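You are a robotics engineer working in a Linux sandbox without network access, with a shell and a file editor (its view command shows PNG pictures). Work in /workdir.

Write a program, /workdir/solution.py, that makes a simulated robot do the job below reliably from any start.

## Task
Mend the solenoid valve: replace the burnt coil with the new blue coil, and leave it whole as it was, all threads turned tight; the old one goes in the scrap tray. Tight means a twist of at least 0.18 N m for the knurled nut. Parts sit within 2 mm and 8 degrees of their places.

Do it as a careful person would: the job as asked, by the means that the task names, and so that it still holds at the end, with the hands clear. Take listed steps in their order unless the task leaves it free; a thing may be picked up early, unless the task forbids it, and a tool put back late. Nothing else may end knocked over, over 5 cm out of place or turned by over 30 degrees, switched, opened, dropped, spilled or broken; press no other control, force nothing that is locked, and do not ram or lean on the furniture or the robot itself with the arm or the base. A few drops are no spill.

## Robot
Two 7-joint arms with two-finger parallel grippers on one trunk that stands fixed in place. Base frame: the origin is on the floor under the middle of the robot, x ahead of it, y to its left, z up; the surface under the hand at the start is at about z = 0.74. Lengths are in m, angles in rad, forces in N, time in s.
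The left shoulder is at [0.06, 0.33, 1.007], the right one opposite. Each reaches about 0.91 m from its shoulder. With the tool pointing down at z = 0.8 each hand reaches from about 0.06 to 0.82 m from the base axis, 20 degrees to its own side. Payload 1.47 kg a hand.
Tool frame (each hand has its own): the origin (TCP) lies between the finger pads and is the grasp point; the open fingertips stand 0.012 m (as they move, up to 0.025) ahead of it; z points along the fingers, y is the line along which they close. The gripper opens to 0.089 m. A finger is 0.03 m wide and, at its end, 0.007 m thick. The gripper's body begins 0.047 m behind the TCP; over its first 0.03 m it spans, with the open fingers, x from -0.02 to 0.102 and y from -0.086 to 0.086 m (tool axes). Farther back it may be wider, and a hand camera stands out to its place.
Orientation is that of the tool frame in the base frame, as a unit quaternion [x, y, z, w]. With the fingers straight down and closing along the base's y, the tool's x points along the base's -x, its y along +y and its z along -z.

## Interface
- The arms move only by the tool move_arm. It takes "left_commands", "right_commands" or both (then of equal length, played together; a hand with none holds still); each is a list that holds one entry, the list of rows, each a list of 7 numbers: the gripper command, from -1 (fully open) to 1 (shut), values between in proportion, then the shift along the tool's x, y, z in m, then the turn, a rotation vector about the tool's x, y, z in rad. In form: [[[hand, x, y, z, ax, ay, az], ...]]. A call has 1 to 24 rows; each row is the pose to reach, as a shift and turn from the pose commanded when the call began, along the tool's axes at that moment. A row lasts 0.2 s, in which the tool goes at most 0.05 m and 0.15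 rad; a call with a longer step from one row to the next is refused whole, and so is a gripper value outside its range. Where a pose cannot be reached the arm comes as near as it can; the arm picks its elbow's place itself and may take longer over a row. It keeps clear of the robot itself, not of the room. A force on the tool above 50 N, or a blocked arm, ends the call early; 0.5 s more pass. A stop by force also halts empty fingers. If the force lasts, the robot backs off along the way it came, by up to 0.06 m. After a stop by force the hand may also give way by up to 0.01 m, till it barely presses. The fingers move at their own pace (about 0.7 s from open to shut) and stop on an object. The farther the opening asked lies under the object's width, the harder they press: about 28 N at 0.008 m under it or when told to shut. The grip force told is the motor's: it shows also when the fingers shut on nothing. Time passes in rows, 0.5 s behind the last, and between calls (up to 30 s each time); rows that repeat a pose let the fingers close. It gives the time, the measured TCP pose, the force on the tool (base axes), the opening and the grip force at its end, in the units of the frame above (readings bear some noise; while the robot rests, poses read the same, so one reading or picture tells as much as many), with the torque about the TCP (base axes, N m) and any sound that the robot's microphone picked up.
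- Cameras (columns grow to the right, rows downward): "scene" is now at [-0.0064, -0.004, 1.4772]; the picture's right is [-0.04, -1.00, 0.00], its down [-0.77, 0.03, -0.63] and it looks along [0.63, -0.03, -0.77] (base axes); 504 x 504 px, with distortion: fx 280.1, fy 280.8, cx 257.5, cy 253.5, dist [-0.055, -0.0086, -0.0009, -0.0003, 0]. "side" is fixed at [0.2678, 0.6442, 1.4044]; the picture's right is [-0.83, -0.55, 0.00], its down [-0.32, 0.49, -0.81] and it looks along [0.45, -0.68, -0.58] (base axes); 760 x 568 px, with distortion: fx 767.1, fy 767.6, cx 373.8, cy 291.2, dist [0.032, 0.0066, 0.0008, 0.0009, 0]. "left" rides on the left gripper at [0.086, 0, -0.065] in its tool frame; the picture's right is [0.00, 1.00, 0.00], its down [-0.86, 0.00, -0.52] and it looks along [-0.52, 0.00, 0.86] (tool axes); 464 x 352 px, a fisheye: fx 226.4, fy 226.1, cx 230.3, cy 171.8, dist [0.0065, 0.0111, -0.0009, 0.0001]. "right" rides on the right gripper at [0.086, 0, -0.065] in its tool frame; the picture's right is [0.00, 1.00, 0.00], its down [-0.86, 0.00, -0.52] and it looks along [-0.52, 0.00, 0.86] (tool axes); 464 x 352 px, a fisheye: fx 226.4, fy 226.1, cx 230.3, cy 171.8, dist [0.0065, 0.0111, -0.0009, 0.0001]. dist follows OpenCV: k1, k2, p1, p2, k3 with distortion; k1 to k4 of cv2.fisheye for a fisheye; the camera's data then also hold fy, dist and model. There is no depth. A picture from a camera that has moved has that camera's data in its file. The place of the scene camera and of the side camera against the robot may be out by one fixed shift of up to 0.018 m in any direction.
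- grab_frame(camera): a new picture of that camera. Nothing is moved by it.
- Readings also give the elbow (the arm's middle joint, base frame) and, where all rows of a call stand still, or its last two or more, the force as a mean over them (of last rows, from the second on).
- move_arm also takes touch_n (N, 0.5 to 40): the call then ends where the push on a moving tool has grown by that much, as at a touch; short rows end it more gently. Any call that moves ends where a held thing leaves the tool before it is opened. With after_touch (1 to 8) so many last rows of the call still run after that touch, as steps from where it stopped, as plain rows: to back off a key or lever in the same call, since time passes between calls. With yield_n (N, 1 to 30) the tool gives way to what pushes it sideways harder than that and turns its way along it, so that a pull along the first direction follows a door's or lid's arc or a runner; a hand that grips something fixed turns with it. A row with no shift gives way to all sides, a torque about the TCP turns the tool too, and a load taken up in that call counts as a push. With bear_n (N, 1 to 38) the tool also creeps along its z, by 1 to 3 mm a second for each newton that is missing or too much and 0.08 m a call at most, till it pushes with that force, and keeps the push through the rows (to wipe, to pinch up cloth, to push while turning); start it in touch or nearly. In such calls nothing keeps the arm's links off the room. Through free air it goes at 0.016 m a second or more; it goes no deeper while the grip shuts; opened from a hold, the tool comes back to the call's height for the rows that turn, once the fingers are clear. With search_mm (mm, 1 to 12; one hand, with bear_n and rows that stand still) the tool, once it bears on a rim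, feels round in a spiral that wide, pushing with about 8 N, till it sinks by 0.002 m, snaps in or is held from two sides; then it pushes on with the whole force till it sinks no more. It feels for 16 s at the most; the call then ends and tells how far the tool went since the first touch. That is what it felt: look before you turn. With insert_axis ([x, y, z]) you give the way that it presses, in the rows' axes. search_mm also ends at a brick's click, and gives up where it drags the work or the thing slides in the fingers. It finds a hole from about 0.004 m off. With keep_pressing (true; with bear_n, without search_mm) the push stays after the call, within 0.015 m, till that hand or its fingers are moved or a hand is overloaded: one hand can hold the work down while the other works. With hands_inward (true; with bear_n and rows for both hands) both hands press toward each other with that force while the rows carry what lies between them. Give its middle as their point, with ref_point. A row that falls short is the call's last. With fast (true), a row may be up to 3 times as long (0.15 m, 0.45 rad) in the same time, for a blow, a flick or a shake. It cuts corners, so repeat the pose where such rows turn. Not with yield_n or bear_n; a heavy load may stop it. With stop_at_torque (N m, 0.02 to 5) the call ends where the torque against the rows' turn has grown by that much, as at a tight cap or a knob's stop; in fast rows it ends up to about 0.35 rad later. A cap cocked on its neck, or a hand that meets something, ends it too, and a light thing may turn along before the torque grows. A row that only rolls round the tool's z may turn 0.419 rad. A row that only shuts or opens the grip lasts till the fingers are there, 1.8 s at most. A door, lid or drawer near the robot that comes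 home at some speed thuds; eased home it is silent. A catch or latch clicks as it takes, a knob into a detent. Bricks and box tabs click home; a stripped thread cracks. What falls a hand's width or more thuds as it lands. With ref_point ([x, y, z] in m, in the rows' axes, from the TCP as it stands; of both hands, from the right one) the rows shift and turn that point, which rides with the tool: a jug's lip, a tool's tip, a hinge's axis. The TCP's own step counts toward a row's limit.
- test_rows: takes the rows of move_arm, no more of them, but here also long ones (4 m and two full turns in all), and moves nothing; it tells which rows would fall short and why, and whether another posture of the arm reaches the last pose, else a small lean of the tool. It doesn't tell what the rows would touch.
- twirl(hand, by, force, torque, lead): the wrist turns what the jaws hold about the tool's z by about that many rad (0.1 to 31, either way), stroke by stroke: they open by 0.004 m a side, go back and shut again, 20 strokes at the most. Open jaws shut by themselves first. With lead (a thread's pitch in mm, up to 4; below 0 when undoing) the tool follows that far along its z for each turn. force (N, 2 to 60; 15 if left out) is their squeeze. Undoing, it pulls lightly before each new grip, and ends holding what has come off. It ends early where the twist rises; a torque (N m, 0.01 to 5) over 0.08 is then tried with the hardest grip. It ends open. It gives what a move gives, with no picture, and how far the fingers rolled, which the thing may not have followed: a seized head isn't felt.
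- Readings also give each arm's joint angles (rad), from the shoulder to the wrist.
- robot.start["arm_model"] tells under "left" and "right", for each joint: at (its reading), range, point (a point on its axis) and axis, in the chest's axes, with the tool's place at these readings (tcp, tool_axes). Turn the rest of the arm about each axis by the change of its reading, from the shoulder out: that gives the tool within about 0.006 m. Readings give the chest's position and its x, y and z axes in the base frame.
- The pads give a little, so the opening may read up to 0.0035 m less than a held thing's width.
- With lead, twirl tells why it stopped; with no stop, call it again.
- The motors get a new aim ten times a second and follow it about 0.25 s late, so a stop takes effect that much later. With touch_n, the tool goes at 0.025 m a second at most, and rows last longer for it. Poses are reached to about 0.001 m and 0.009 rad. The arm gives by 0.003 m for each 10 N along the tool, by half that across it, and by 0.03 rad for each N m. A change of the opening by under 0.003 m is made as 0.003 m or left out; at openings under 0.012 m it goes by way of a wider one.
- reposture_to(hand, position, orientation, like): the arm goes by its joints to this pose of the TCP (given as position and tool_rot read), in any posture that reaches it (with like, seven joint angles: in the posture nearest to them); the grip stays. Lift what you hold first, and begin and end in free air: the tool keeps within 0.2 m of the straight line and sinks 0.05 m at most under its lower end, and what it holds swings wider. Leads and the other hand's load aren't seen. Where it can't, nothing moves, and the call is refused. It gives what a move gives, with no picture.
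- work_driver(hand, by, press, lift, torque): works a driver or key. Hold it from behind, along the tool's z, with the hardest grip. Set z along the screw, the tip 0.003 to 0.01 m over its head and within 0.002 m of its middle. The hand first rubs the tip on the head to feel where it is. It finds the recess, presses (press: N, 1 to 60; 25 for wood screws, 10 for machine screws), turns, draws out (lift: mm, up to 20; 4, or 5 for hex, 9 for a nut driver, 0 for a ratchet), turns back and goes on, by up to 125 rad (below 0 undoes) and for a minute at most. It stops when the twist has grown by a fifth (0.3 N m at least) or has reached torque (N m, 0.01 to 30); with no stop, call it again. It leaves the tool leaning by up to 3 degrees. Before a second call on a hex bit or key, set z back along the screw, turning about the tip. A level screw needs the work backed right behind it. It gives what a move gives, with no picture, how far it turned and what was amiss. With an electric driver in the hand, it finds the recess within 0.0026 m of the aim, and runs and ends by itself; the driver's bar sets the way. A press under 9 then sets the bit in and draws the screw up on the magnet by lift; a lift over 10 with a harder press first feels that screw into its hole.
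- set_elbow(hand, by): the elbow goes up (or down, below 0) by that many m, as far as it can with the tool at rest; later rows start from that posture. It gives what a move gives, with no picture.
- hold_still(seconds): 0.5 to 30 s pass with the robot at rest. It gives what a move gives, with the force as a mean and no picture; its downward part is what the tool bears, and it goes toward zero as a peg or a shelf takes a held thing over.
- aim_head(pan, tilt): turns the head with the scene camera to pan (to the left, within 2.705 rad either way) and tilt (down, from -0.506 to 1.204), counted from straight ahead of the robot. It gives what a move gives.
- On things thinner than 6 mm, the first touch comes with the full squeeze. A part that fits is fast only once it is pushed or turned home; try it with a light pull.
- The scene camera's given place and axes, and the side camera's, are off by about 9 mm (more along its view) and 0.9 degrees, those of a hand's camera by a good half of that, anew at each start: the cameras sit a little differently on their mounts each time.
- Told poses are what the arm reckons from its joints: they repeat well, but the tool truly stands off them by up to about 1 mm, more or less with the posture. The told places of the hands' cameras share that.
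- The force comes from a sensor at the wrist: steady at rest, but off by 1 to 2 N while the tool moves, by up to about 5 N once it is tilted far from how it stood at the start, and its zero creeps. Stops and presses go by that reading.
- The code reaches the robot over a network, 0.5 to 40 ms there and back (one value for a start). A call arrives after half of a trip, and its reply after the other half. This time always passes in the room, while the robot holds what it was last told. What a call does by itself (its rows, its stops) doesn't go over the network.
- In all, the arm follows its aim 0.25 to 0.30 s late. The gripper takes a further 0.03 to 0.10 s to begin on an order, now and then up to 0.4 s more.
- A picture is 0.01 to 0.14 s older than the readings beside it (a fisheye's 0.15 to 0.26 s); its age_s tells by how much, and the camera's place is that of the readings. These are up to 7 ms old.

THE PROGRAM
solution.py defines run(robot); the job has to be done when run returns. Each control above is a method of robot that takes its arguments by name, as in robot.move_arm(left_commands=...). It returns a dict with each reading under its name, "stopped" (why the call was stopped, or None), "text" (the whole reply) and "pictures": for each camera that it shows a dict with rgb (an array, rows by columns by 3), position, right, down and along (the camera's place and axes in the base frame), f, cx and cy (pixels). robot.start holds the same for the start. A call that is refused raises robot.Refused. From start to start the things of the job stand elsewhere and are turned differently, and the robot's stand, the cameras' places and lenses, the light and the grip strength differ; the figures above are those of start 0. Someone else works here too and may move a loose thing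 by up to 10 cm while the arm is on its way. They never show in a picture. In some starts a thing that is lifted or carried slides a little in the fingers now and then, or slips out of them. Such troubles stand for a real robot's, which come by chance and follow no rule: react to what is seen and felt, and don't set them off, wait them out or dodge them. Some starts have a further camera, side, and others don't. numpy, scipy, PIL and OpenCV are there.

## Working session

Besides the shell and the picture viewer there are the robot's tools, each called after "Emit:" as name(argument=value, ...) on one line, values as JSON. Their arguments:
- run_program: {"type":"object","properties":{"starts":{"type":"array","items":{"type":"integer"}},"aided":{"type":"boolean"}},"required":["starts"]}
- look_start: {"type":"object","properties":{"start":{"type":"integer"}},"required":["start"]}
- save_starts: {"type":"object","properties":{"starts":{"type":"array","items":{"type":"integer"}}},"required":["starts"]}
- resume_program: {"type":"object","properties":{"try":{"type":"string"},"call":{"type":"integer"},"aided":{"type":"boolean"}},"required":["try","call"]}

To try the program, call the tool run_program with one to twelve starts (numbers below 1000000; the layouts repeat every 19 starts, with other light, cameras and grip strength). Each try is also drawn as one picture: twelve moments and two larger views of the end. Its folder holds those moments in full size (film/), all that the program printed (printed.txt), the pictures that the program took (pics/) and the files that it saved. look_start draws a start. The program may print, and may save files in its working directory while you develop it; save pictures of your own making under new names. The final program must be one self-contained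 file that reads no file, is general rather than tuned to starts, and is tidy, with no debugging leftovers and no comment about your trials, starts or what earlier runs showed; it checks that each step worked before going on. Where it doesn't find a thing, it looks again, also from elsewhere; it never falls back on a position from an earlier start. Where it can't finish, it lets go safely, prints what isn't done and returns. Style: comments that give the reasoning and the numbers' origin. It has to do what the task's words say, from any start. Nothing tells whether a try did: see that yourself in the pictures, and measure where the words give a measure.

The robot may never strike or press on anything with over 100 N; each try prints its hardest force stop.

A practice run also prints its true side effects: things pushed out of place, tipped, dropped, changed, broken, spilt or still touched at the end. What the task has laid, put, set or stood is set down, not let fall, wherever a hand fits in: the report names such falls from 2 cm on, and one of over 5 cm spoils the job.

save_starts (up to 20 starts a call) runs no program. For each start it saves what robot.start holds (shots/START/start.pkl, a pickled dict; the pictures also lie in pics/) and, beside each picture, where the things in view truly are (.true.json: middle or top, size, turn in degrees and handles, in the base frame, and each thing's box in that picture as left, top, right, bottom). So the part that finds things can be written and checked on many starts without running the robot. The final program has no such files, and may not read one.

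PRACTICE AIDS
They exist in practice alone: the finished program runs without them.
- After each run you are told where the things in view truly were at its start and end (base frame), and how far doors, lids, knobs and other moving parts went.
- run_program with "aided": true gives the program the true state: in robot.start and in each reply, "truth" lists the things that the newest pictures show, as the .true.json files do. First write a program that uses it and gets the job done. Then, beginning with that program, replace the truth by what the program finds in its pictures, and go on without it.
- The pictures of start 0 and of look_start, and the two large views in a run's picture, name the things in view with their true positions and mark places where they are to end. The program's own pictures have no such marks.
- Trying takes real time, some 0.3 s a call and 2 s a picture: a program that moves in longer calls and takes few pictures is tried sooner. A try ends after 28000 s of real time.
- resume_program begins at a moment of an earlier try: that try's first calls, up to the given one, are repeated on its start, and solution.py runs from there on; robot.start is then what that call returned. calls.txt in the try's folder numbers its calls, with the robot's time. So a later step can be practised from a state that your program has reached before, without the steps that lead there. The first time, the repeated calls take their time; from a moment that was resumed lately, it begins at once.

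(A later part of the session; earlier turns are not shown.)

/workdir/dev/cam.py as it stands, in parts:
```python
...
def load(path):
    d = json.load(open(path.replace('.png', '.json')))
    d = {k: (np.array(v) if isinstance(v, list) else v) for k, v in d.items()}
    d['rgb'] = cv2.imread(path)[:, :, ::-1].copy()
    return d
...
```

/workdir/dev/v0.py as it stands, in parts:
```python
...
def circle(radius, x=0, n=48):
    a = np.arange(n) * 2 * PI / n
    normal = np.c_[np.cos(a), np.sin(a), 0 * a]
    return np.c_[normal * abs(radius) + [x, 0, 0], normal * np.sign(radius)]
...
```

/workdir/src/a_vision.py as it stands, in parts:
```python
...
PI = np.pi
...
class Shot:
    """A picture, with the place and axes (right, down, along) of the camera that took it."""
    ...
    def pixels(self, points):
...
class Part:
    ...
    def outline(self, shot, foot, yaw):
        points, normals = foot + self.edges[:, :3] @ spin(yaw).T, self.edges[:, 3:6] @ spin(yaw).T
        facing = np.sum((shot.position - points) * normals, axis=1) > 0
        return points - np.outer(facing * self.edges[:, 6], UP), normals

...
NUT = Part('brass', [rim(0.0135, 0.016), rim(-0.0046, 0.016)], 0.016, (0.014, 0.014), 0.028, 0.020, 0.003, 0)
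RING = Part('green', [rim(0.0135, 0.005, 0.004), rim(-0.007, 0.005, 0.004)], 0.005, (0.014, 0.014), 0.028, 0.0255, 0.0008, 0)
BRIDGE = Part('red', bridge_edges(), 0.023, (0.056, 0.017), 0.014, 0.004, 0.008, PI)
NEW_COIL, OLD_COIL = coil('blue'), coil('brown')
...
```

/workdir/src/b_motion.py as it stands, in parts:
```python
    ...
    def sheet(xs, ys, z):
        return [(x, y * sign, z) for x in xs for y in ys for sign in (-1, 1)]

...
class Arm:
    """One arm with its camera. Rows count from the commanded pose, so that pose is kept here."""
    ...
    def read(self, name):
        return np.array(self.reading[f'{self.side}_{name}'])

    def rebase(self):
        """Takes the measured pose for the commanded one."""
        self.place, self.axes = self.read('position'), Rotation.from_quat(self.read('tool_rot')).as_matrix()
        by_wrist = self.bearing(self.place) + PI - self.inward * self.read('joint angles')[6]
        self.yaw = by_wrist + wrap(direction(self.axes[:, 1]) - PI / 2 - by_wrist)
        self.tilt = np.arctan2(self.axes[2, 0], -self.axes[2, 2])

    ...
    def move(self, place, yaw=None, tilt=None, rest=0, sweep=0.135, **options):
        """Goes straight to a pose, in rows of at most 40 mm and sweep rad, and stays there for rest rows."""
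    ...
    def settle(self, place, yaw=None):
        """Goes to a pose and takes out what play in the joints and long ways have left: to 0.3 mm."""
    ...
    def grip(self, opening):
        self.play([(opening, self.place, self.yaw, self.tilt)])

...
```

```bash
cd /workdir; cat > dev/lg.sh <<'E'
#!/bin/bash
# compact view of a dev log
f=$1; shift
grep -v -e ' cal ' -e '\] plan' -e '\] lift' -e 'force on the tool changed' -e '\] let_go' -e '-> Shot' -e '\] take' -e '-> True $' -e '-> ((dict' -e '-> [LR] $' $f | sed -e 's/  */ /g' -e 's/0\.\([0-9]\)/.\1/g' -e 's/^ //' | awk '/^->/{printf " %s",$0; next} {printf "\n%s",$0}' | cut -c1-${W:-230}
E
chmod +x dev/lg.sh; dev/lg.sh runs/018_start0/dev.txt | sed -n '/\] install new coil/,$p'
```

```text
[425 t553] install new coil .0400
[425 t553] fetch new coil (L) [.6269 .079 .7802] 3.1372
[425 t553] locate new coil arm=L
[425 t553] inspect new coil [.713 .0871 .7402] L
m blue pic 429 ([.7125 .0813 .7402] -1.0986 .0250 3.1416) -> .83 .58 ([.713 .0873 .7402] -1.0931) -> True [.713 .0873 .7402] -62.6 T [.716, .081, .761] 28.0 0 -> (L 2.4435 .0000) 
[429 t556] reach_for L new coil 2.4435 .0000
m blue pic 433 ([.713 .0873 .7402] -1.0931 .0080 .1396) -> .74 .58 ([.7137 .0867 .7402] -1.0550)
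[438 t567] rise -.0300 3 -> False [.7137 .0861 .7871] F [ .1 .7 -.2] q2 -.045
[443 t573] hold L new coil -> None w .0382 f 23.3
[444 t574] measure_held L
m blue pic 446 ([.7137 .0867 .7402] -1.0550 .0100 .2094 .0000) -> .68 .46 ([.7138 .0868 .7402] -1.0613) -> ([.7138 .0868 .7402] -1.0613) off [ .2917 .0125 48.1636] tw -20.8 T [.716, .081, .761] 28.0 0
[446 t575] rise .0150 12 -> False [.7133 .0868 .8026] F [ .1 1. -2.3] q2 -.045
[447 t576] fit L [.6269 .079 .7802] 3.1372
[450 t582] measure_held L
m blue pic 452 ([.6266 .0786 .8448] -3.1471 .0100 .2094 .0000) -> .60 .41 ([.6264 .0783 .8448] -3.1887) -> ([.6264 .0783 .8448] -3.1887) off [ .5709 -.1843 48.1627] tw -203.2 T [.62, .079, .865] -92.0 0
[456 t587] rise -.0690 4 -> True [.6266 .0792 .8283] F [ .6 1. -2.3] q2 .286
[458 t592] rise .0330 8 -> False [.6272 .0799 .8619] F [ .2 .9 -.5] q2 .3
[459 t594] install seal ring .0820
[459 t594] fetch seal ring (L) [.6269 .079 .8222] None
[459 t594] locate seal ring arm=L
[459 t594] inspect seal ring [.3992 .1901 .7402] L
m green pic 463 ([.4 .19 .7402] .0944 .0250 3.1416) -> .75 .71 ([.3996 .1904 .7402] .0944) -> True [.3996 .1904 .7402] 5.4 T [.627, .151, .824] -91.0 0; [.399, .19, .742] -88.0 0 -> (L 1.2217 .0000) 
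[463 t597] reach_for L seal ring 1.2217 .0000
m green pic 468 ([.3996 .1904 .7402] .0944 .0080 .1396) -> .73 .53 ([.3998 .191 .7402] .0944)
[472 t606] rise -.0182 3 -> True [.399 .1906 .7647] F [.5 .8 0. ] q2 .382
[477 t612] hold L seal ring -> None w .0273 f 17.5
[478 t614] measure_held L
m green pic 480 ([.3999 .1909 .7402] .0944 .0100 .0000 .0000) -> .74 .42 ([.3993 .1913 .7402] .0944) -> ([.3993 .1913 .7402] .0944) off [ .1782 -.1295 25.0623] tw -64.8 T [.399, .19, .743] -88.0 0
[480 t614] rise .0150 12 -> False [.3995 .1917 .7806] F [ .1 1.2 -.6] q2 .396
[481 t616] fit L [.6269 .079 .8222] 1.2217
[484 t620] measure_held L
m green pic 486 ([.6279 .0786 .8445] .0944 .0100 .0000 .0000) -> .54 .31 ([.6279 .0776 .8445] .0944) -> ([.6279 .0776 .8445] .0944) off [ 1.2017 -.4771 25.0644] tw -64.8 T [.627, .151, .824] -91.0 0; [.627, .078, .847] -88.0 0
[490 t626] rise -.0270 4 -> True [.6271 .0805 .8473] F [0. 1.1 .3] q2 .351
[492 t629] rise .0192 8 -> False [.6272 .0804 .866 ] F [ .6 1.1 -.2] q2 .356
[493 t630] install bridge .0870
[493 t630] fetch bridge (L) [.627 .115 .8272] 1.5664
[493 t630] locate bridge arm=L
[493 t630] inspect bridge [.4429 .0674 .7402] L
m red pic 497 ([.4444 .068 .7402] -.6119 .0250 3.1416) -> .74 .52 ([.4425 .0665 .7402] -.6142) -> True [.4425 .0665 .7402] -35.2 T [.442, .066, .751] 145.0 0 -> (L .9566 .0000) 
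[497 t634] reach_for L bridge .9566 .0000
m red pic 502 ([.4425 .0665 .7402] -.6142 .0080 .1396) -> .92 .49 ([.4427 .0664 .7402] -.6154)
[507 t643] rise -.0270 3 -> False [.4415 .0662 .7731] F [ .3 .9 -.5] q2 .445
[512 t649] hold L bridge -> None w .014 f 24.1
[513 t650] measure_held L
m red pic 515 ([.4426 .0664 .7402] -.6154 .0100 .2094 .0000) -> .84 .56 ([.4431 .0661 .7402] -.6162) -> ([.4431 .0661 .7402] -.6162) off [-.1944 -.0679 32.9649] tw -9.0 T [.443, .066, .752] 145.0 0
[515 t651] rise .0150 12 -> False [.4427 .0662 .7882] F [ .3 1.1 -1.3] q2 .463
[516 t652] fit L [.627 .115 .8272] 1.5664
[519 t658] measure_held L
m red pic 521 ([.6272 .1154 .8459] 1.5632 .0100 .2094 .0000) -> .50 .30 ([.6264 .1153 .8459] 1.5673) -> ([.6264 .1153 .8459] 1.5673) off [-.9394 .0439 32.9632] tw -89.7 T [.627, .115, .857] -9.0 0
[525 t663] rise -.0220 4 -> True [.6278 .115 .8605] F [ 0. 1.1 -.3] q2 .15
[527 t666] rise .0300 8 -> False [.6282 .115 .89 ] F [ .5 .9 -.4] q2 .154
[528 t667] install_nut 0
[528 t667] fetch nut (L) [.6269 .079 .8502]
[528 t667] locate nut arm=L
[528 t667] inspect nut [.4673 .1749 .7402] L
m brass pic 532 ([.4675 .175 .7402] -1.0376 .0250 3.1416) -> .89 .73 ([.4674 .1749 .7402] -1.0376) -> True [.4674 .1749 .7402] -59.4 T [.479, .243, .748] -132.0 0; [.467, .175, .748] -145.0 0 -> (L 1.2217 .0000) 
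[532 t672] reach_for L nut 1.2217 .0000
m brass pic 537 ([.4674 .1749 .7402] -1.0376 .0080 .1396) -> .76 .59 ([.4674 .1746 .7402] -1.0376)
[542 t681] rise -.0250 3 -> False [.467 .175 .7669] F [ .5 .7 -.6] q2 .279
[547 t687] hold L nut -> None w .0285 f 2.1
[548 t688] measure_held L
m brass pic 550 ([.4676 .1746 .7402] -1.0376 .0100 .0000 .0000) -> .84 .47 ([.4678 .1747 .7402] -1.0376) -> ([.4678 .1747 .7402] -1.0376) off [ .1707 .0299 27.8653] tw -129.5 T [.479, .243, .748] -132.0 0; [.468, .175, .748] -145.
[550 t689] rise .0150 12 -> False [.4679 .1746 .7831] F [ .3 1. -1.1] q2 .295
[551 t690] run_down L 0
[551 t690] fit L [.6269 .079 .8392] 2.2646
[554 t694] measure_held L
m brass pic 556 ([.627 .0793 .8438] .0033 .0100 .0000 .0000) -> .88 .49 ([.6295 .0762 .8438] .0033) -> ([.6295 .0762 .8438] .0033) off [ 4.1284 .1341 27.8333] tw -129.5 T [.479, .243, .748] -132.0 0; [.627, .079, .847] -67.0 0
[560 t700] rise -.0100 4 -> True [.6245 .0824 .8735] F [.9 .9 .3] q2 .215
[561 t701] rise -.0004 12 -> False [.6245 .0824 .8735] F [.5 1.2 .2] q2 .215
[562 t702] measure_held L
m brass pic 564 ([.6271 .079 .8457] .0034 .0100 .0000 .0000) -> .87 .49 ([.6273 .079 .8457] .0034) -> ([.6273 .079 .8457] .0034) off [ 4.2608 .087 27.8333] tw -129.5 T [.479, .243, .748] -132.0 0; [.625, .082, .849] -67.0 0
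[568 t707] rise -.0100 4 -> True [.624 .0821 .8735] F [.5 1.1 1.3] q2 .216
[569 t708] rise -.0004 12 -> False [.624 .0821 .8735] F [.1 .9 .6] q2 .216
[570 t709] measure_held L
m brass pic 572 ([.6267 .0787 .8457] .0034 .0100 .0000 .0000) -> .86 .49 ([.6267 .0788 .8457] .0034) -> ([.6267 .0788 .8457] .0034) off [ 4.2831 -.0028 27.8327] tw -129.5 T [.479, .243, .748] -132.0 0; [.624, .082, .849] -67.0 0
[576 t714] rise -.0100 4 -> True [.6241 .0827 .8734] F [.8 1.2 .3] q2 .213
[577 t715] rise -.0003 12 -> False [.6241 .0827 .8734] F [ .1 1.4 -.1] q2 .213
[578 t716] measure_held L
m brass pic 580 ([.6269 .0793 .8456] .0078 .0100 .0000 .0000) -> .85 .47 ([.6268 .0795 .8456] .0078) -> ([.6268 .0795 .8456] .0078) off [ 4.157 -.0249 27.8329] tw -129.5 T [.479, .243, .748] -132.0 0; [.624, .082, .849] -66.0 0
[584 t721] rise -.0100 4 -> True [.6238 .0825 .8733] F [.7 0. .4] q2 .215
[585 t722] rise -.0002 12 -> False [.6238 .0825 .8733] F [ .6 .3 -.2] q2 .215
!! Mishap the nut does not go onto the stem
[586 t723] back_off
[586 t723] rise .0200 8 -> False [.6243 .0831 .8932] F [ .3 .9 -1. ] q2 .218
[587 t724] put_aside L
[591 t729] set_down L [.4675 .1725 .7402]
[593 t731] rise -.0520 3 -> True [.4687 .1766 .7722] F [0. 1. .6] q2 .257
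[595 t734] rise .0280 8 -> False [.469 .1769 .8003] F [ .4 .7 -.4] q2 .278
[596 t736] install_nut 0
[596 t736] fetch nut (L) [.6269 .079 .8502]
[596 t736] locate nut arm=L
[596 t736] inspect nut [.4673 .1728 .7402] L
m brass pic 600 ([.4675 .1763 .7402] -1.0348 .0250 3.1416) -> .93 .78 ([.4683 .1765 .7402] -1.0348) -> True [.4683 .1765 .7402] -59.3 T [.479, .243, .748] -132.0 0; [.468, .176, .748] -126.0 0 -> (L 1.2217 .0000) 
[600 t739] reach_for L nut 1.2217 .0000
m brass pic 605 ([.4683 .1765 .7402] -1.0348 .0080 .1396) -> .76 .54 ([.4684 .176 .7402] -1.0348)
[610 t749] rise -.0250 3 -> False [.4684 .176 .769 ] F [ .3 .7 -.1] q2 .255
[613 t752] hold L nut -> None w .0277 f 24.7
[614 t754] measure_held L
m brass pic 616 ([.4683 .1759 .7402] -1.0348 .0100 .0000 .0000) -> .82 .55 ([.4688 .1762 .7402] -1.0348) -> ([.4688 .1762 .7402] -1.0348) off [-.1283 -.1619 27.761 ] tw -129.2 T [.479, .243, .748] -132.0 0; [.468, .176, .748] -126
[616 t755] rise .0150 12 -> False [.4681 .1755 .783 ] F [ .3 .6 -1. ] q2 .269
[617 t756] run_down L 0
[617 t756] fit L [.6269 .079 .8392] 2.2646
[620 t760] measure_held L
m brass pic 622 ([.6265 .0785 .8455] .0045 .0100 .0000 .0000) -> .84 .51 ([.6259 .0788 .8455] .0045) -> ([.6259 .0788 .8455] .0045) off [-.7553 .1564 27.7581] tw -129.2 T [.479, .243, .748] -132.0 0; [.626, .079, .853] -66.0 0
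[623 t762] rise -.0100 4 -> True [.6274 .079 .8676] F [.3 .7 .3] q2 .194
STOP 625 stopped in row 2 (left hand): the torque grew by the amount asked; the commanded pose is now the measured one
STOP 707 stopped in row 10 (left hand): the torque grew by the amount asked; the commanded pose is now the measured one
[708 t923] rise .0300 8 -> False [.6273 .079 .8893] F [ .6 .9 -.6] q2 .433
[709 t925] install_nut 1
[709 t925] fetch nut (L) [.6272 .151 .8502]
[709 t925] locate nut arm=L
[709 t925] inspect nut [.4794 .2425 .7402] L
m brass pic 713 ([.48 .2425 .7402] -.8651 .0250 3.1416) -> .91 .78 ([.4795 .2435 .7402] -.8651) -> True [.4795 .2435 .7402] -49.6 T [.479, .243, .748] -132.0 0; [.627, .079, .84] -55.0 0 -> (L 1.3963 .0000) 
[713 t929] reach_for L nut 1.3963 .0000
m brass pic 718 ([.4795 .2435 .7402] -.8651 .0080 .1396) -> .73 .51 ([.4791 .2432 .7402] -.8651)
[723 t938] rise -.0250 3 -> False [.479 .2435 .7674] F [ .8 .8 -.2] q2 .37
[728 t944] hold L nut -> None w .0285 f 27.1
[729 t945] measure_held L
m brass pic 731 ([.4792 .2432 .7402] -.8651 .0100 .0000 .0000) -> .83 .47 ([.4789 .2432 .7402] -.8651) -> ([.4789 .2432 .7402] -.8651) off [-.3641 .1278 27.6619] tw -129.2 T [.479, .243, .748] -132.0 0; [.627, .079, .84] -55.0 0
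[731 t946] rise .0150 12 -> False [.4782 .2431 .7832] F [ .5 1.1 -1.2] q2 .394
[732 t947] run_down L 1
[732 t947] fit L [.6272 .151 .8392] 2.2646
[735 t951] measure_held L
m brass pic 737 ([.6275 .1507 .8444] .0089 .0100 .0000 .0000) -> .82 .52 ([.6272 .1514 .8444] .0089) -> ([.6272 .1514 .8444] .0089) off [-1.0573 -.063 27.665 ] tw -129.2 T [.627, .151, .852] -82.0 0; [.627, .079, .84] -55.0 0
[741 t957] rise -.0100 4 -> True [.6275 .1506 .8674] F [.5 .9 .1] q2 .337
STOP 822 stopped in row 10 (left hand): the torque grew by the amount asked; the commanded pose is now the measured one
[823 t1115] rise .0300 8 -> False [.6262 .1502 .8898] F [-.2 .9 -.1] q2 .538
[824 t1117] tighten 0
[824 t1117] reach_for L nut 1.5664
m brass pic 830 ([.6269 .079 .8322] -1.0348 .0080 .1396) -> .84 .58 ([.627 .0786 .8322] -1.0348)
[835 t1127] rise -.0250 3 -> False [.6271 .0786 .8599] F [ .1 .8 -.6] q2 .424
!! Mishap the nut does not get tight
[1108 t1378] back_off
[1109 t1379] rise .0400 8 -> False [.6271 .0784 .899 ] F [ .6 1.7 -.6] q2 .541
[1110 t1381] tighten 0
[1110 t1381] reach_for L nut 1.5664
m brass pic 1114 ([.627 .0786 .8322] -1.0348 .0080 .1396) -> .83 .64 ([.6272 .0788 .8322] -1.0348)
[1119 t1390] rise -.0250 3 -> False [.6273 .0793 .8604] F [ .8 1.6 -.5] q2 .396
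[1143 t1415] rise .0300 8 -> False [.6261 .0789 .8902] F [ .8 1.8 -.6] q2 .4
[1144 t1416] tighten 1
[1144 t1416] reach_for L nut 1.5664
m brass pic 1150 ([.6272 .151 .8322] -.8651 .0080 .1396) -> .76 .63 ([.6271 .1506 .8322] -.8651)
[1155 t1426] rise -.0250 3 -> False [.6272 .1501 .8596] F [ .8 1.7 -.5] q2 .379
!! Mishap the nut does not get tight
[1410 t1661] back_off
[1411 t1662] rise .0400 8 -> False [.6268 .1505 .9002] F [ 1.3 2. -1.7] q2 .503
[1412 t1664] tighten 1
[1412 t1664] reach_for L nut 1.5664
m brass pic 1416 ([.6271 .1506 .8322] -.8651 .0080 .1396) -> .80 .70 ([.6272 .1506 .8322] -.8651)
[1420 t1672] rise -.0250 3 -> False [.627 .1504 .86 ] F [ 1.1 2.3 -1.3] q2 .368
[1520 t1765] rise .0300 8 -> False [.6272 .1502 .8905] F [ .9 2.1 -1.9] q2 .372
[1521 t1767] back_off
[1522 t1768] rise .0400 8 -> False [.6272 .1502 .9302] F [ .8 2. -1.6] q2 .38
```

```bash
cd /workdir; sed -n '833,842p' runs/018_start0/calls.txt | cut -c1-200; cat > solution.py <<E
$(cat src/a_vision.py src/b_motion.py)
def run(robot):
    arm = Arm(robot, 'left'); arm.opening = 0.034
    place = np.array([0.6270, 0.0788, 0.860])
    def yaws():
        return [t['yaw'] for t in robot.grab_frame(camera='left')['truth'] if 'nut' in t['name']]
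    arm.settle(place, PI/2 + 0.69)
    print('zero', arm.read('ft_torque'), yaws())
    arm.grip(0.02)
    for k in range(22):
        arm.move(place, arm.yaw - 0.04, rest=2)
        print(arm.read('ft_torque')[2], arm.read('finger_force'), end=' | ')
    print(yaws()); print(arm.reading['text'])
    arm.grip(0.034); arm.settle(place, PI/2 + 0.3)
    print(arm.read('joint angles'))
    r = robot.twirl(hand='left', by=0.5, force=60, torque=0.3)
    print('\n'.join(l for l in r['text'].split('\n') if not l.startswith('right'))); print(yaws())
E
```

```text
833 1124.7 s move_arm
834 1125.8 s move_arm
835 1126.9 s move_arm
836 1128.4 s move_arm
837 1129.5 s move_arm
838 1130.6 s move_arm
839 1132.3 s move_arm
840 1133.3 s move_arm
841 1134.2 s move_arm
842 1135.1 s move_arm
```

Emit:
resume_program(try="018_start0", call=838, aided=true)

```text
start 0: the program crashed; ended at 1131 s after 0 calls; force stops 0; side effects: none; picture: runs/019_start0/film.png
truly, at the start (base frame, m): grey coil middle [0.62, 0.151, 0.801], turned -90.0 degrees; blue coil middle [0.716, 0.081, 0.761], turned 28.0 degrees; clamp bridge middle [0.627, 0.115, 0.838], turned -90.0 degrees; knurled nut middle [0.627, 0.151, 0.84], turned -90.0 degrees; knurled nut middle [0.627, 0.079, 0.84], turned -90.0 degrees; burnt coil middle [0.62, 0.079, 0.801], turned -90.0 degrees; scrap tray inside top [0.61, -0.075, 0.744], turned -111.0 degrees; scrap tray middle [0.61, -0.075, 0.755], turned -111.0 degrees; ribbed parts board middle [0.627, 0.345, 0.75], turned -90.0 degrees
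truly, at the end (base frame, m): grey coil middle [0.62, 0.151, 0.801], turned -90.0 degrees; blue coil middle [0.62, 0.079, 0.801], turned -89.0 degrees; clamp bridge middle [0.628, 0.115, 0.838], turned -90.0 degrees; knurled nut middle [0.627, 0.151, 0.84], turned -80.0 degrees; knurled nut middle [0.627, 0.079, 0.84], turned -55.0 degrees; burnt coil middle [0.604, -0.071, 0.765], turned -105.0 degrees; scrap tray inside top [0.61, -0.075, 0.744], turned -111.0 degrees; scrap tray middle [0.61, -0.075, 0.755], turned -111.0 degrees; valve leaflet middle [0.864, 0.191, 0.873], turned -90.0 degrees; ribbed parts board middle [0.627, 0.345, 0.75], turned -90.0 degrees
Traceback (most recent call last):
  File "solution.py", line 471, in run
    arm = Arm(robot, 'left'); arm.opening = 0.034
  File "solution.py", line 322, in __init__
    picture = robot.start['pictures'][side]
              ~~~~~~~~~~~~~~~~~~~~~~~^^^^^^
KeyError: 'left'
```

```bash
cd /workdir; sed -i "s/^    arm = Arm(robot, 'left'); arm.opening = 0.034/    robot.start['pictures'] = robot.grab_frame(camera='left')['pictures']; robot.start.setdefault('arm_model', {'left': {'point': [[0.06, 0.33, 0]]}})\n&/" solution.py
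```

```text
(no output)
```

Emit:
resume_program(try="018_start0", call=838, aided=true)

```text
start 0: the program ran to its end; ended at 1183 s after 37 calls; force stops 0; side effects: none; picture: runs/020_start0/film.png
truly, at the start (base frame, m): grey coil middle [0.62, 0.151, 0.801], turned -90.0 degrees; blue coil middle [0.716, 0.081, 0.761], turned 28.0 degrees; clamp bridge middle [0.627, 0.115, 0.838], turned -90.0 degrees; knurled nut middle [0.627, 0.151, 0.84], turned -90.0 degrees; knurled nut middle [0.627, 0.079, 0.84], turned -90.0 degrees; burnt coil middle [0.62, 0.079, 0.801], turned -90.0 degrees; scrap tray inside top [0.61, -0.075, 0.744], turned -111.0 degrees; scrap tray middle [0.61, -0.075, 0.755], turned -111.0 degrees; ribbed parts board middle [0.627, 0.345, 0.75], turned -90.0 degrees
truly, at the end (base frame, m): grey coil middle [0.62, 0.151, 0.801], turned -90.0 degrees; blue coil middle [0.62, 0.079, 0.801], turned -89.0 degrees; clamp bridge middle [0.628, 0.115, 0.838], turned -90.0 degrees; knurled nut middle [0.627, 0.151, 0.84], turned -80.0 degrees; knurled nut middle [0.627, 0.079, 0.84], turned -71.0 degrees; burnt coil middle [0.604, -0.071, 0.765], turned -105.0 degrees; scrap tray inside top [0.61, -0.075, 0.744], turned -111.0 degrees; scrap tray middle [0.61, -0.075, 0.755], turned -111.0 degrees; valve leaflet middle [0.864, 0.191, 0.873], turned -90.0 degrees; ribbed parts board middle [0.627, 0.345, 0.75], turned -90.0 degrees
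zero [-0.13  0.02  0.01] [-80.0, -55.0]
0.11 27.4 | 0.07 27.2 | 0.11 27.6 | 0.21 26.9 | 0.27 27.2 | 0.18 28.1 | 0.23 27.6 | 0.19 27.8 | 0.13 27.7 | 0.07 26.9 | 0.07 26.5 | 0.1 26.2 | 0.19 25.8 | 0.24 25.8 | 0.25 26.1 | 0.28 26.0 | 0.3 26.5 | 0.28 26.5 | 0.25 27.4 | 0.28 28.0 | 0.23 27.7 | 0.23 28.2 | [-80.0, -70.0]
clock: 1162.7
left_position: [0.6268, 0.0786, 0.8596]
left_tool_rot: [-0.64, 0.769, -0.001, 0.002]
left_ft_force: [-1.5, 1.7, -0.7]
left_mean force: [-0.56, 1.09, -1.83]
left_ft_torque: [-0.18, 0.01, 0.23]
left_grip_width: 0.0285
left_finger_force: 28.2
left_joint angles: [0.077, 0.654, 0.45, 1.504, -0.312, 1.051, -1.154]
left_elbow: [0.2732, 0.2908, 1.211]
right_position: [0.4507, -0.3496, 1.0599]
right_tool_rot: [0.725, 0.688, -0.001, -0.001]
right_ft_force: [0.2, 0.1, 0.3]
right_mean force: [0.13, 0.06, 0.34]
right_ft_torque: [-0.05, 0.06, -0.03]
right_grip_width: 0.0889
right_finger_force: 0.2
right_joint angles: [-0.026, -0.298, -0.021, 2.079, -0.007, 1.361, -1.562]
right_elbow: [0.0241, -0.33, 1.3019]
left joints allow a turn about the tool's z of: [2.094, -4.712]
chest position: [0.0, -0.0002, 1.007]
chest axes: [[1.0, 0.0, 0.0], [0.0, 1.0, 0.0], [0.0, 0.0, 1.0]]
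head pan, tilt: [-0.042, 0.887]
[ 0.141  0.639  0.361  1.503 -0.248  1.044 -0.712]
clock: 1182.8
left_position: [0.6271, 0.0784, 0.8585]
left_tool_rot: [0.714, -0.7, 0.001, -0.001]
left_ft_force: [0.3, 0.9, -0.2]
left_mean force: [0.32, 0.84, -0.33]
left_ft_torque: [-0.12, 0.04, 0.01]
left_grip_width: 0.0429
left_finger_force: 0.1
left_joint angles: [0.108, 0.649, 0.407, 1.499, -0.281, 1.049, -0.969]
left_elbow: [0.2721, 0.286, 1.211]
chest position: [0.0, -0.0002, 1.007]
chest axes: [[1.0, 0.0, 0.0], [0.0, 1.0, 0.0], [0.0, 0.0, 1.0]]
head pan, tilt: [-0.042, 0.887]
fingers rolled: 0.175
strokes: 2
stopped: the twist at the wrist rose to the torque asked for
[-80.0, -71.0]
```

```bash
cd /workdir; python3 - <<'E'
s=open('solution.py').read()
i=s.index("    arm.settle(place, PI/2 + 0.69)")
s=s[:i]+'''    for t in (0.18, 0.24, 0.3, 0.3, 0.36, 0.45):
        arm.grip(0.034); arm.settle(place, PI/2 + 0.25)
        r = arm.reading = robot.twirl(hand='left', by=0.5, force=60, torque=t); arm.rebase()
        print(t, r['clock'], r['text'].split('\\n')[-3:], r['stopped'], r['left_position'], round(np.degrees(arm.yaw)), r['left_grip_width'], r['left_joint angles'][2], yaws())
    print([k for k in r if not k.startswith(('left', 'right'))])
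'''
open('solution.py','w').write(s)
E
```

```text
(no output)
```

Emit:
resume_program(try="018_start0", call=838, aided=true)

```text
start 0: the program ran to its end; ended at 1233 s after 40 calls; force stops 0; side effects: none; picture: runs/021_start0/film.png
truly, at the start (base frame, m): grey coil middle [0.62, 0.151, 0.801], turned -90.0 degrees; blue coil middle [0.716, 0.081, 0.761], turned 28.0 degrees; clamp bridge middle [0.627, 0.115, 0.838], turned -90.0 degrees; knurled nut middle [0.627, 0.151, 0.84], turned -90.0 degrees; knurled nut middle [0.627, 0.079, 0.84], turned -90.0 degrees; burnt coil middle [0.62, 0.079, 0.801], turned -90.0 degrees; scrap tray inside top [0.61, -0.075, 0.744], turned -111.0 degrees; scrap tray middle [0.61, -0.075, 0.755], turned -111.0 degrees; ribbed parts board middle [0.627, 0.345, 0.75], turned -90.0 degrees
truly, at the end (base frame, m): grey coil middle [0.62, 0.151, 0.801], turned -90.0 degrees; blue coil middle [0.62, 0.079, 0.801], turned -89.0 degrees; clamp bridge middle [0.628, 0.115, 0.838], turned -90.0 degrees; knurled nut middle [0.627, 0.151, 0.84], turned -80.0 degrees; knurled nut middle [0.627, 0.079, 0.84], turned -71.0 degrees; burnt coil middle [0.604, -0.071, 0.765], turned -105.0 degrees; scrap tray inside top [0.61, -0.075, 0.744], turned -111.0 degrees; scrap tray middle [0.61, -0.075, 0.755], turned -111.0 degrees; valve leaflet middle [0.864, 0.191, 0.873], turned -90.0 degrees; ribbed parts board middle [0.627, 0.345, 0.75], turned -90.0 degrees
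0.18 1149.2 ['fingers rolled: 0.017', 'strokes: 2', 'stopped: the twist at the wrist rose to the torque asked for'] the twist at the wrist rose to the torque asked for [0.627, 0.0791, 0.8601] 94 0.0429 0.407 [-80.0, -70.0]
0.24 1167.7 ['fingers rolled: 0.017', 'strokes: 2', 'stopped: the twist at the wrist rose to the torque asked for'] the twist at the wrist rose to the torque asked for [0.6272, 0.0778, 0.8603] 94 0.0429 0.403 [-80.0, -70.0]
0.3 1182.9 ['fingers rolled: 0.175', 'strokes: 2', 'stopped: the twist at the wrist rose to the torque asked for'] the twist at the wrist rose to the torque asked for [0.6274, 0.0785, 0.8604] 92 0.0429 0.407 [-80.0, -71.0]
0.3 1201.3 ['fingers rolled: 0.017', 'strokes: 2', 'stopped: the twist at the wrist rose to the torque asked for'] the twist at the wrist rose to the torque asked for [0.6271, 0.0792, 0.8605] 93 0.0429 0.398 [-80.0, -71.0]
0.36 1220.5 ['head pan, tilt: [-0.042, 0.887]', 'fingers rolled: 0.506', 'strokes: 2'] None [0.6272, 0.0786, 0.859] 74 0.0433 0.456 [-80.0, -71.0]
0.45 1233.2 ['head pan, tilt: [-0.042, 0.887]', 'fingers rolled: 0.506', 'strokes: 1'] None [0.6271, 0.0789, 0.8604] 76 0.0425 0.45 [-80.0, -71.0]
['stopped', 'text', 'clock', 'chest position', 'chest axes', 'head pan, tilt', 'fingers rolled', 'strokes', 'truth', 'pictures']
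```

```bash
cd /workdir; cat > dev/ov.py <<'E'
import sys,pickle; sys.path.insert(0,'/workdir/src'); sys.path.insert(0,'/workdir/dev')
from a_vision import *; from sheet import sheet
PARTS={'brass':NUT,'green':RING,'red':BRIDGE,'blue':NEW_COIL,'brown':OLD_COIL}
def shot(e): return Shot(e['lens'],np.float32(e['gain']),e['position'],e['axes'])
def tile(e,res=None,size=300,half=None):
    sh=shot(e); part=PARTS[e['colour']]; res=res or e['result']; foot,yaw=res or e['args'][:2]
    uv=sh.pixels(part.outline(sh,foot,yaw)[0]); c=(uv.max(0)+uv.min(0))/2; h=half or max(np.ptp(uv,axis=0))/2*1.35
    k=size/(2*h); M=np.array([[k,0,size/2-k*c[0]],[0,k,size/2-k*c[1]]])
    im=cv2.warpAffine(np.clip(sh.rgb*1.5,0,255).astype(np.uint8),M,(size,size),flags=cv2.INTER_CUBIC)
    for p in uv*k+M[:,2]: cv2.circle(im,tuple(np.rint(p).astype(int)),1,(255,255,255) if res else (255,0,255),-1)
    return im
if __name__=='__main__':
    S=pickle.load(open(sys.argv[1]+'/shots.pkl','rb'))
    if len(sys.argv)>2: S=[e for e in S if e['n'] in map(int,sys.argv[2:])]
    sheet([tile(e) for e in S],6,'/tmp/s1.png',labels=[e['n'] for e in S])
E
python3 dev/ov.py runs/018_start0 347 357 373 386 402 415 446 452 468 480 486 502 515 521 550 556 622 737
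```

```text
(no output)
```

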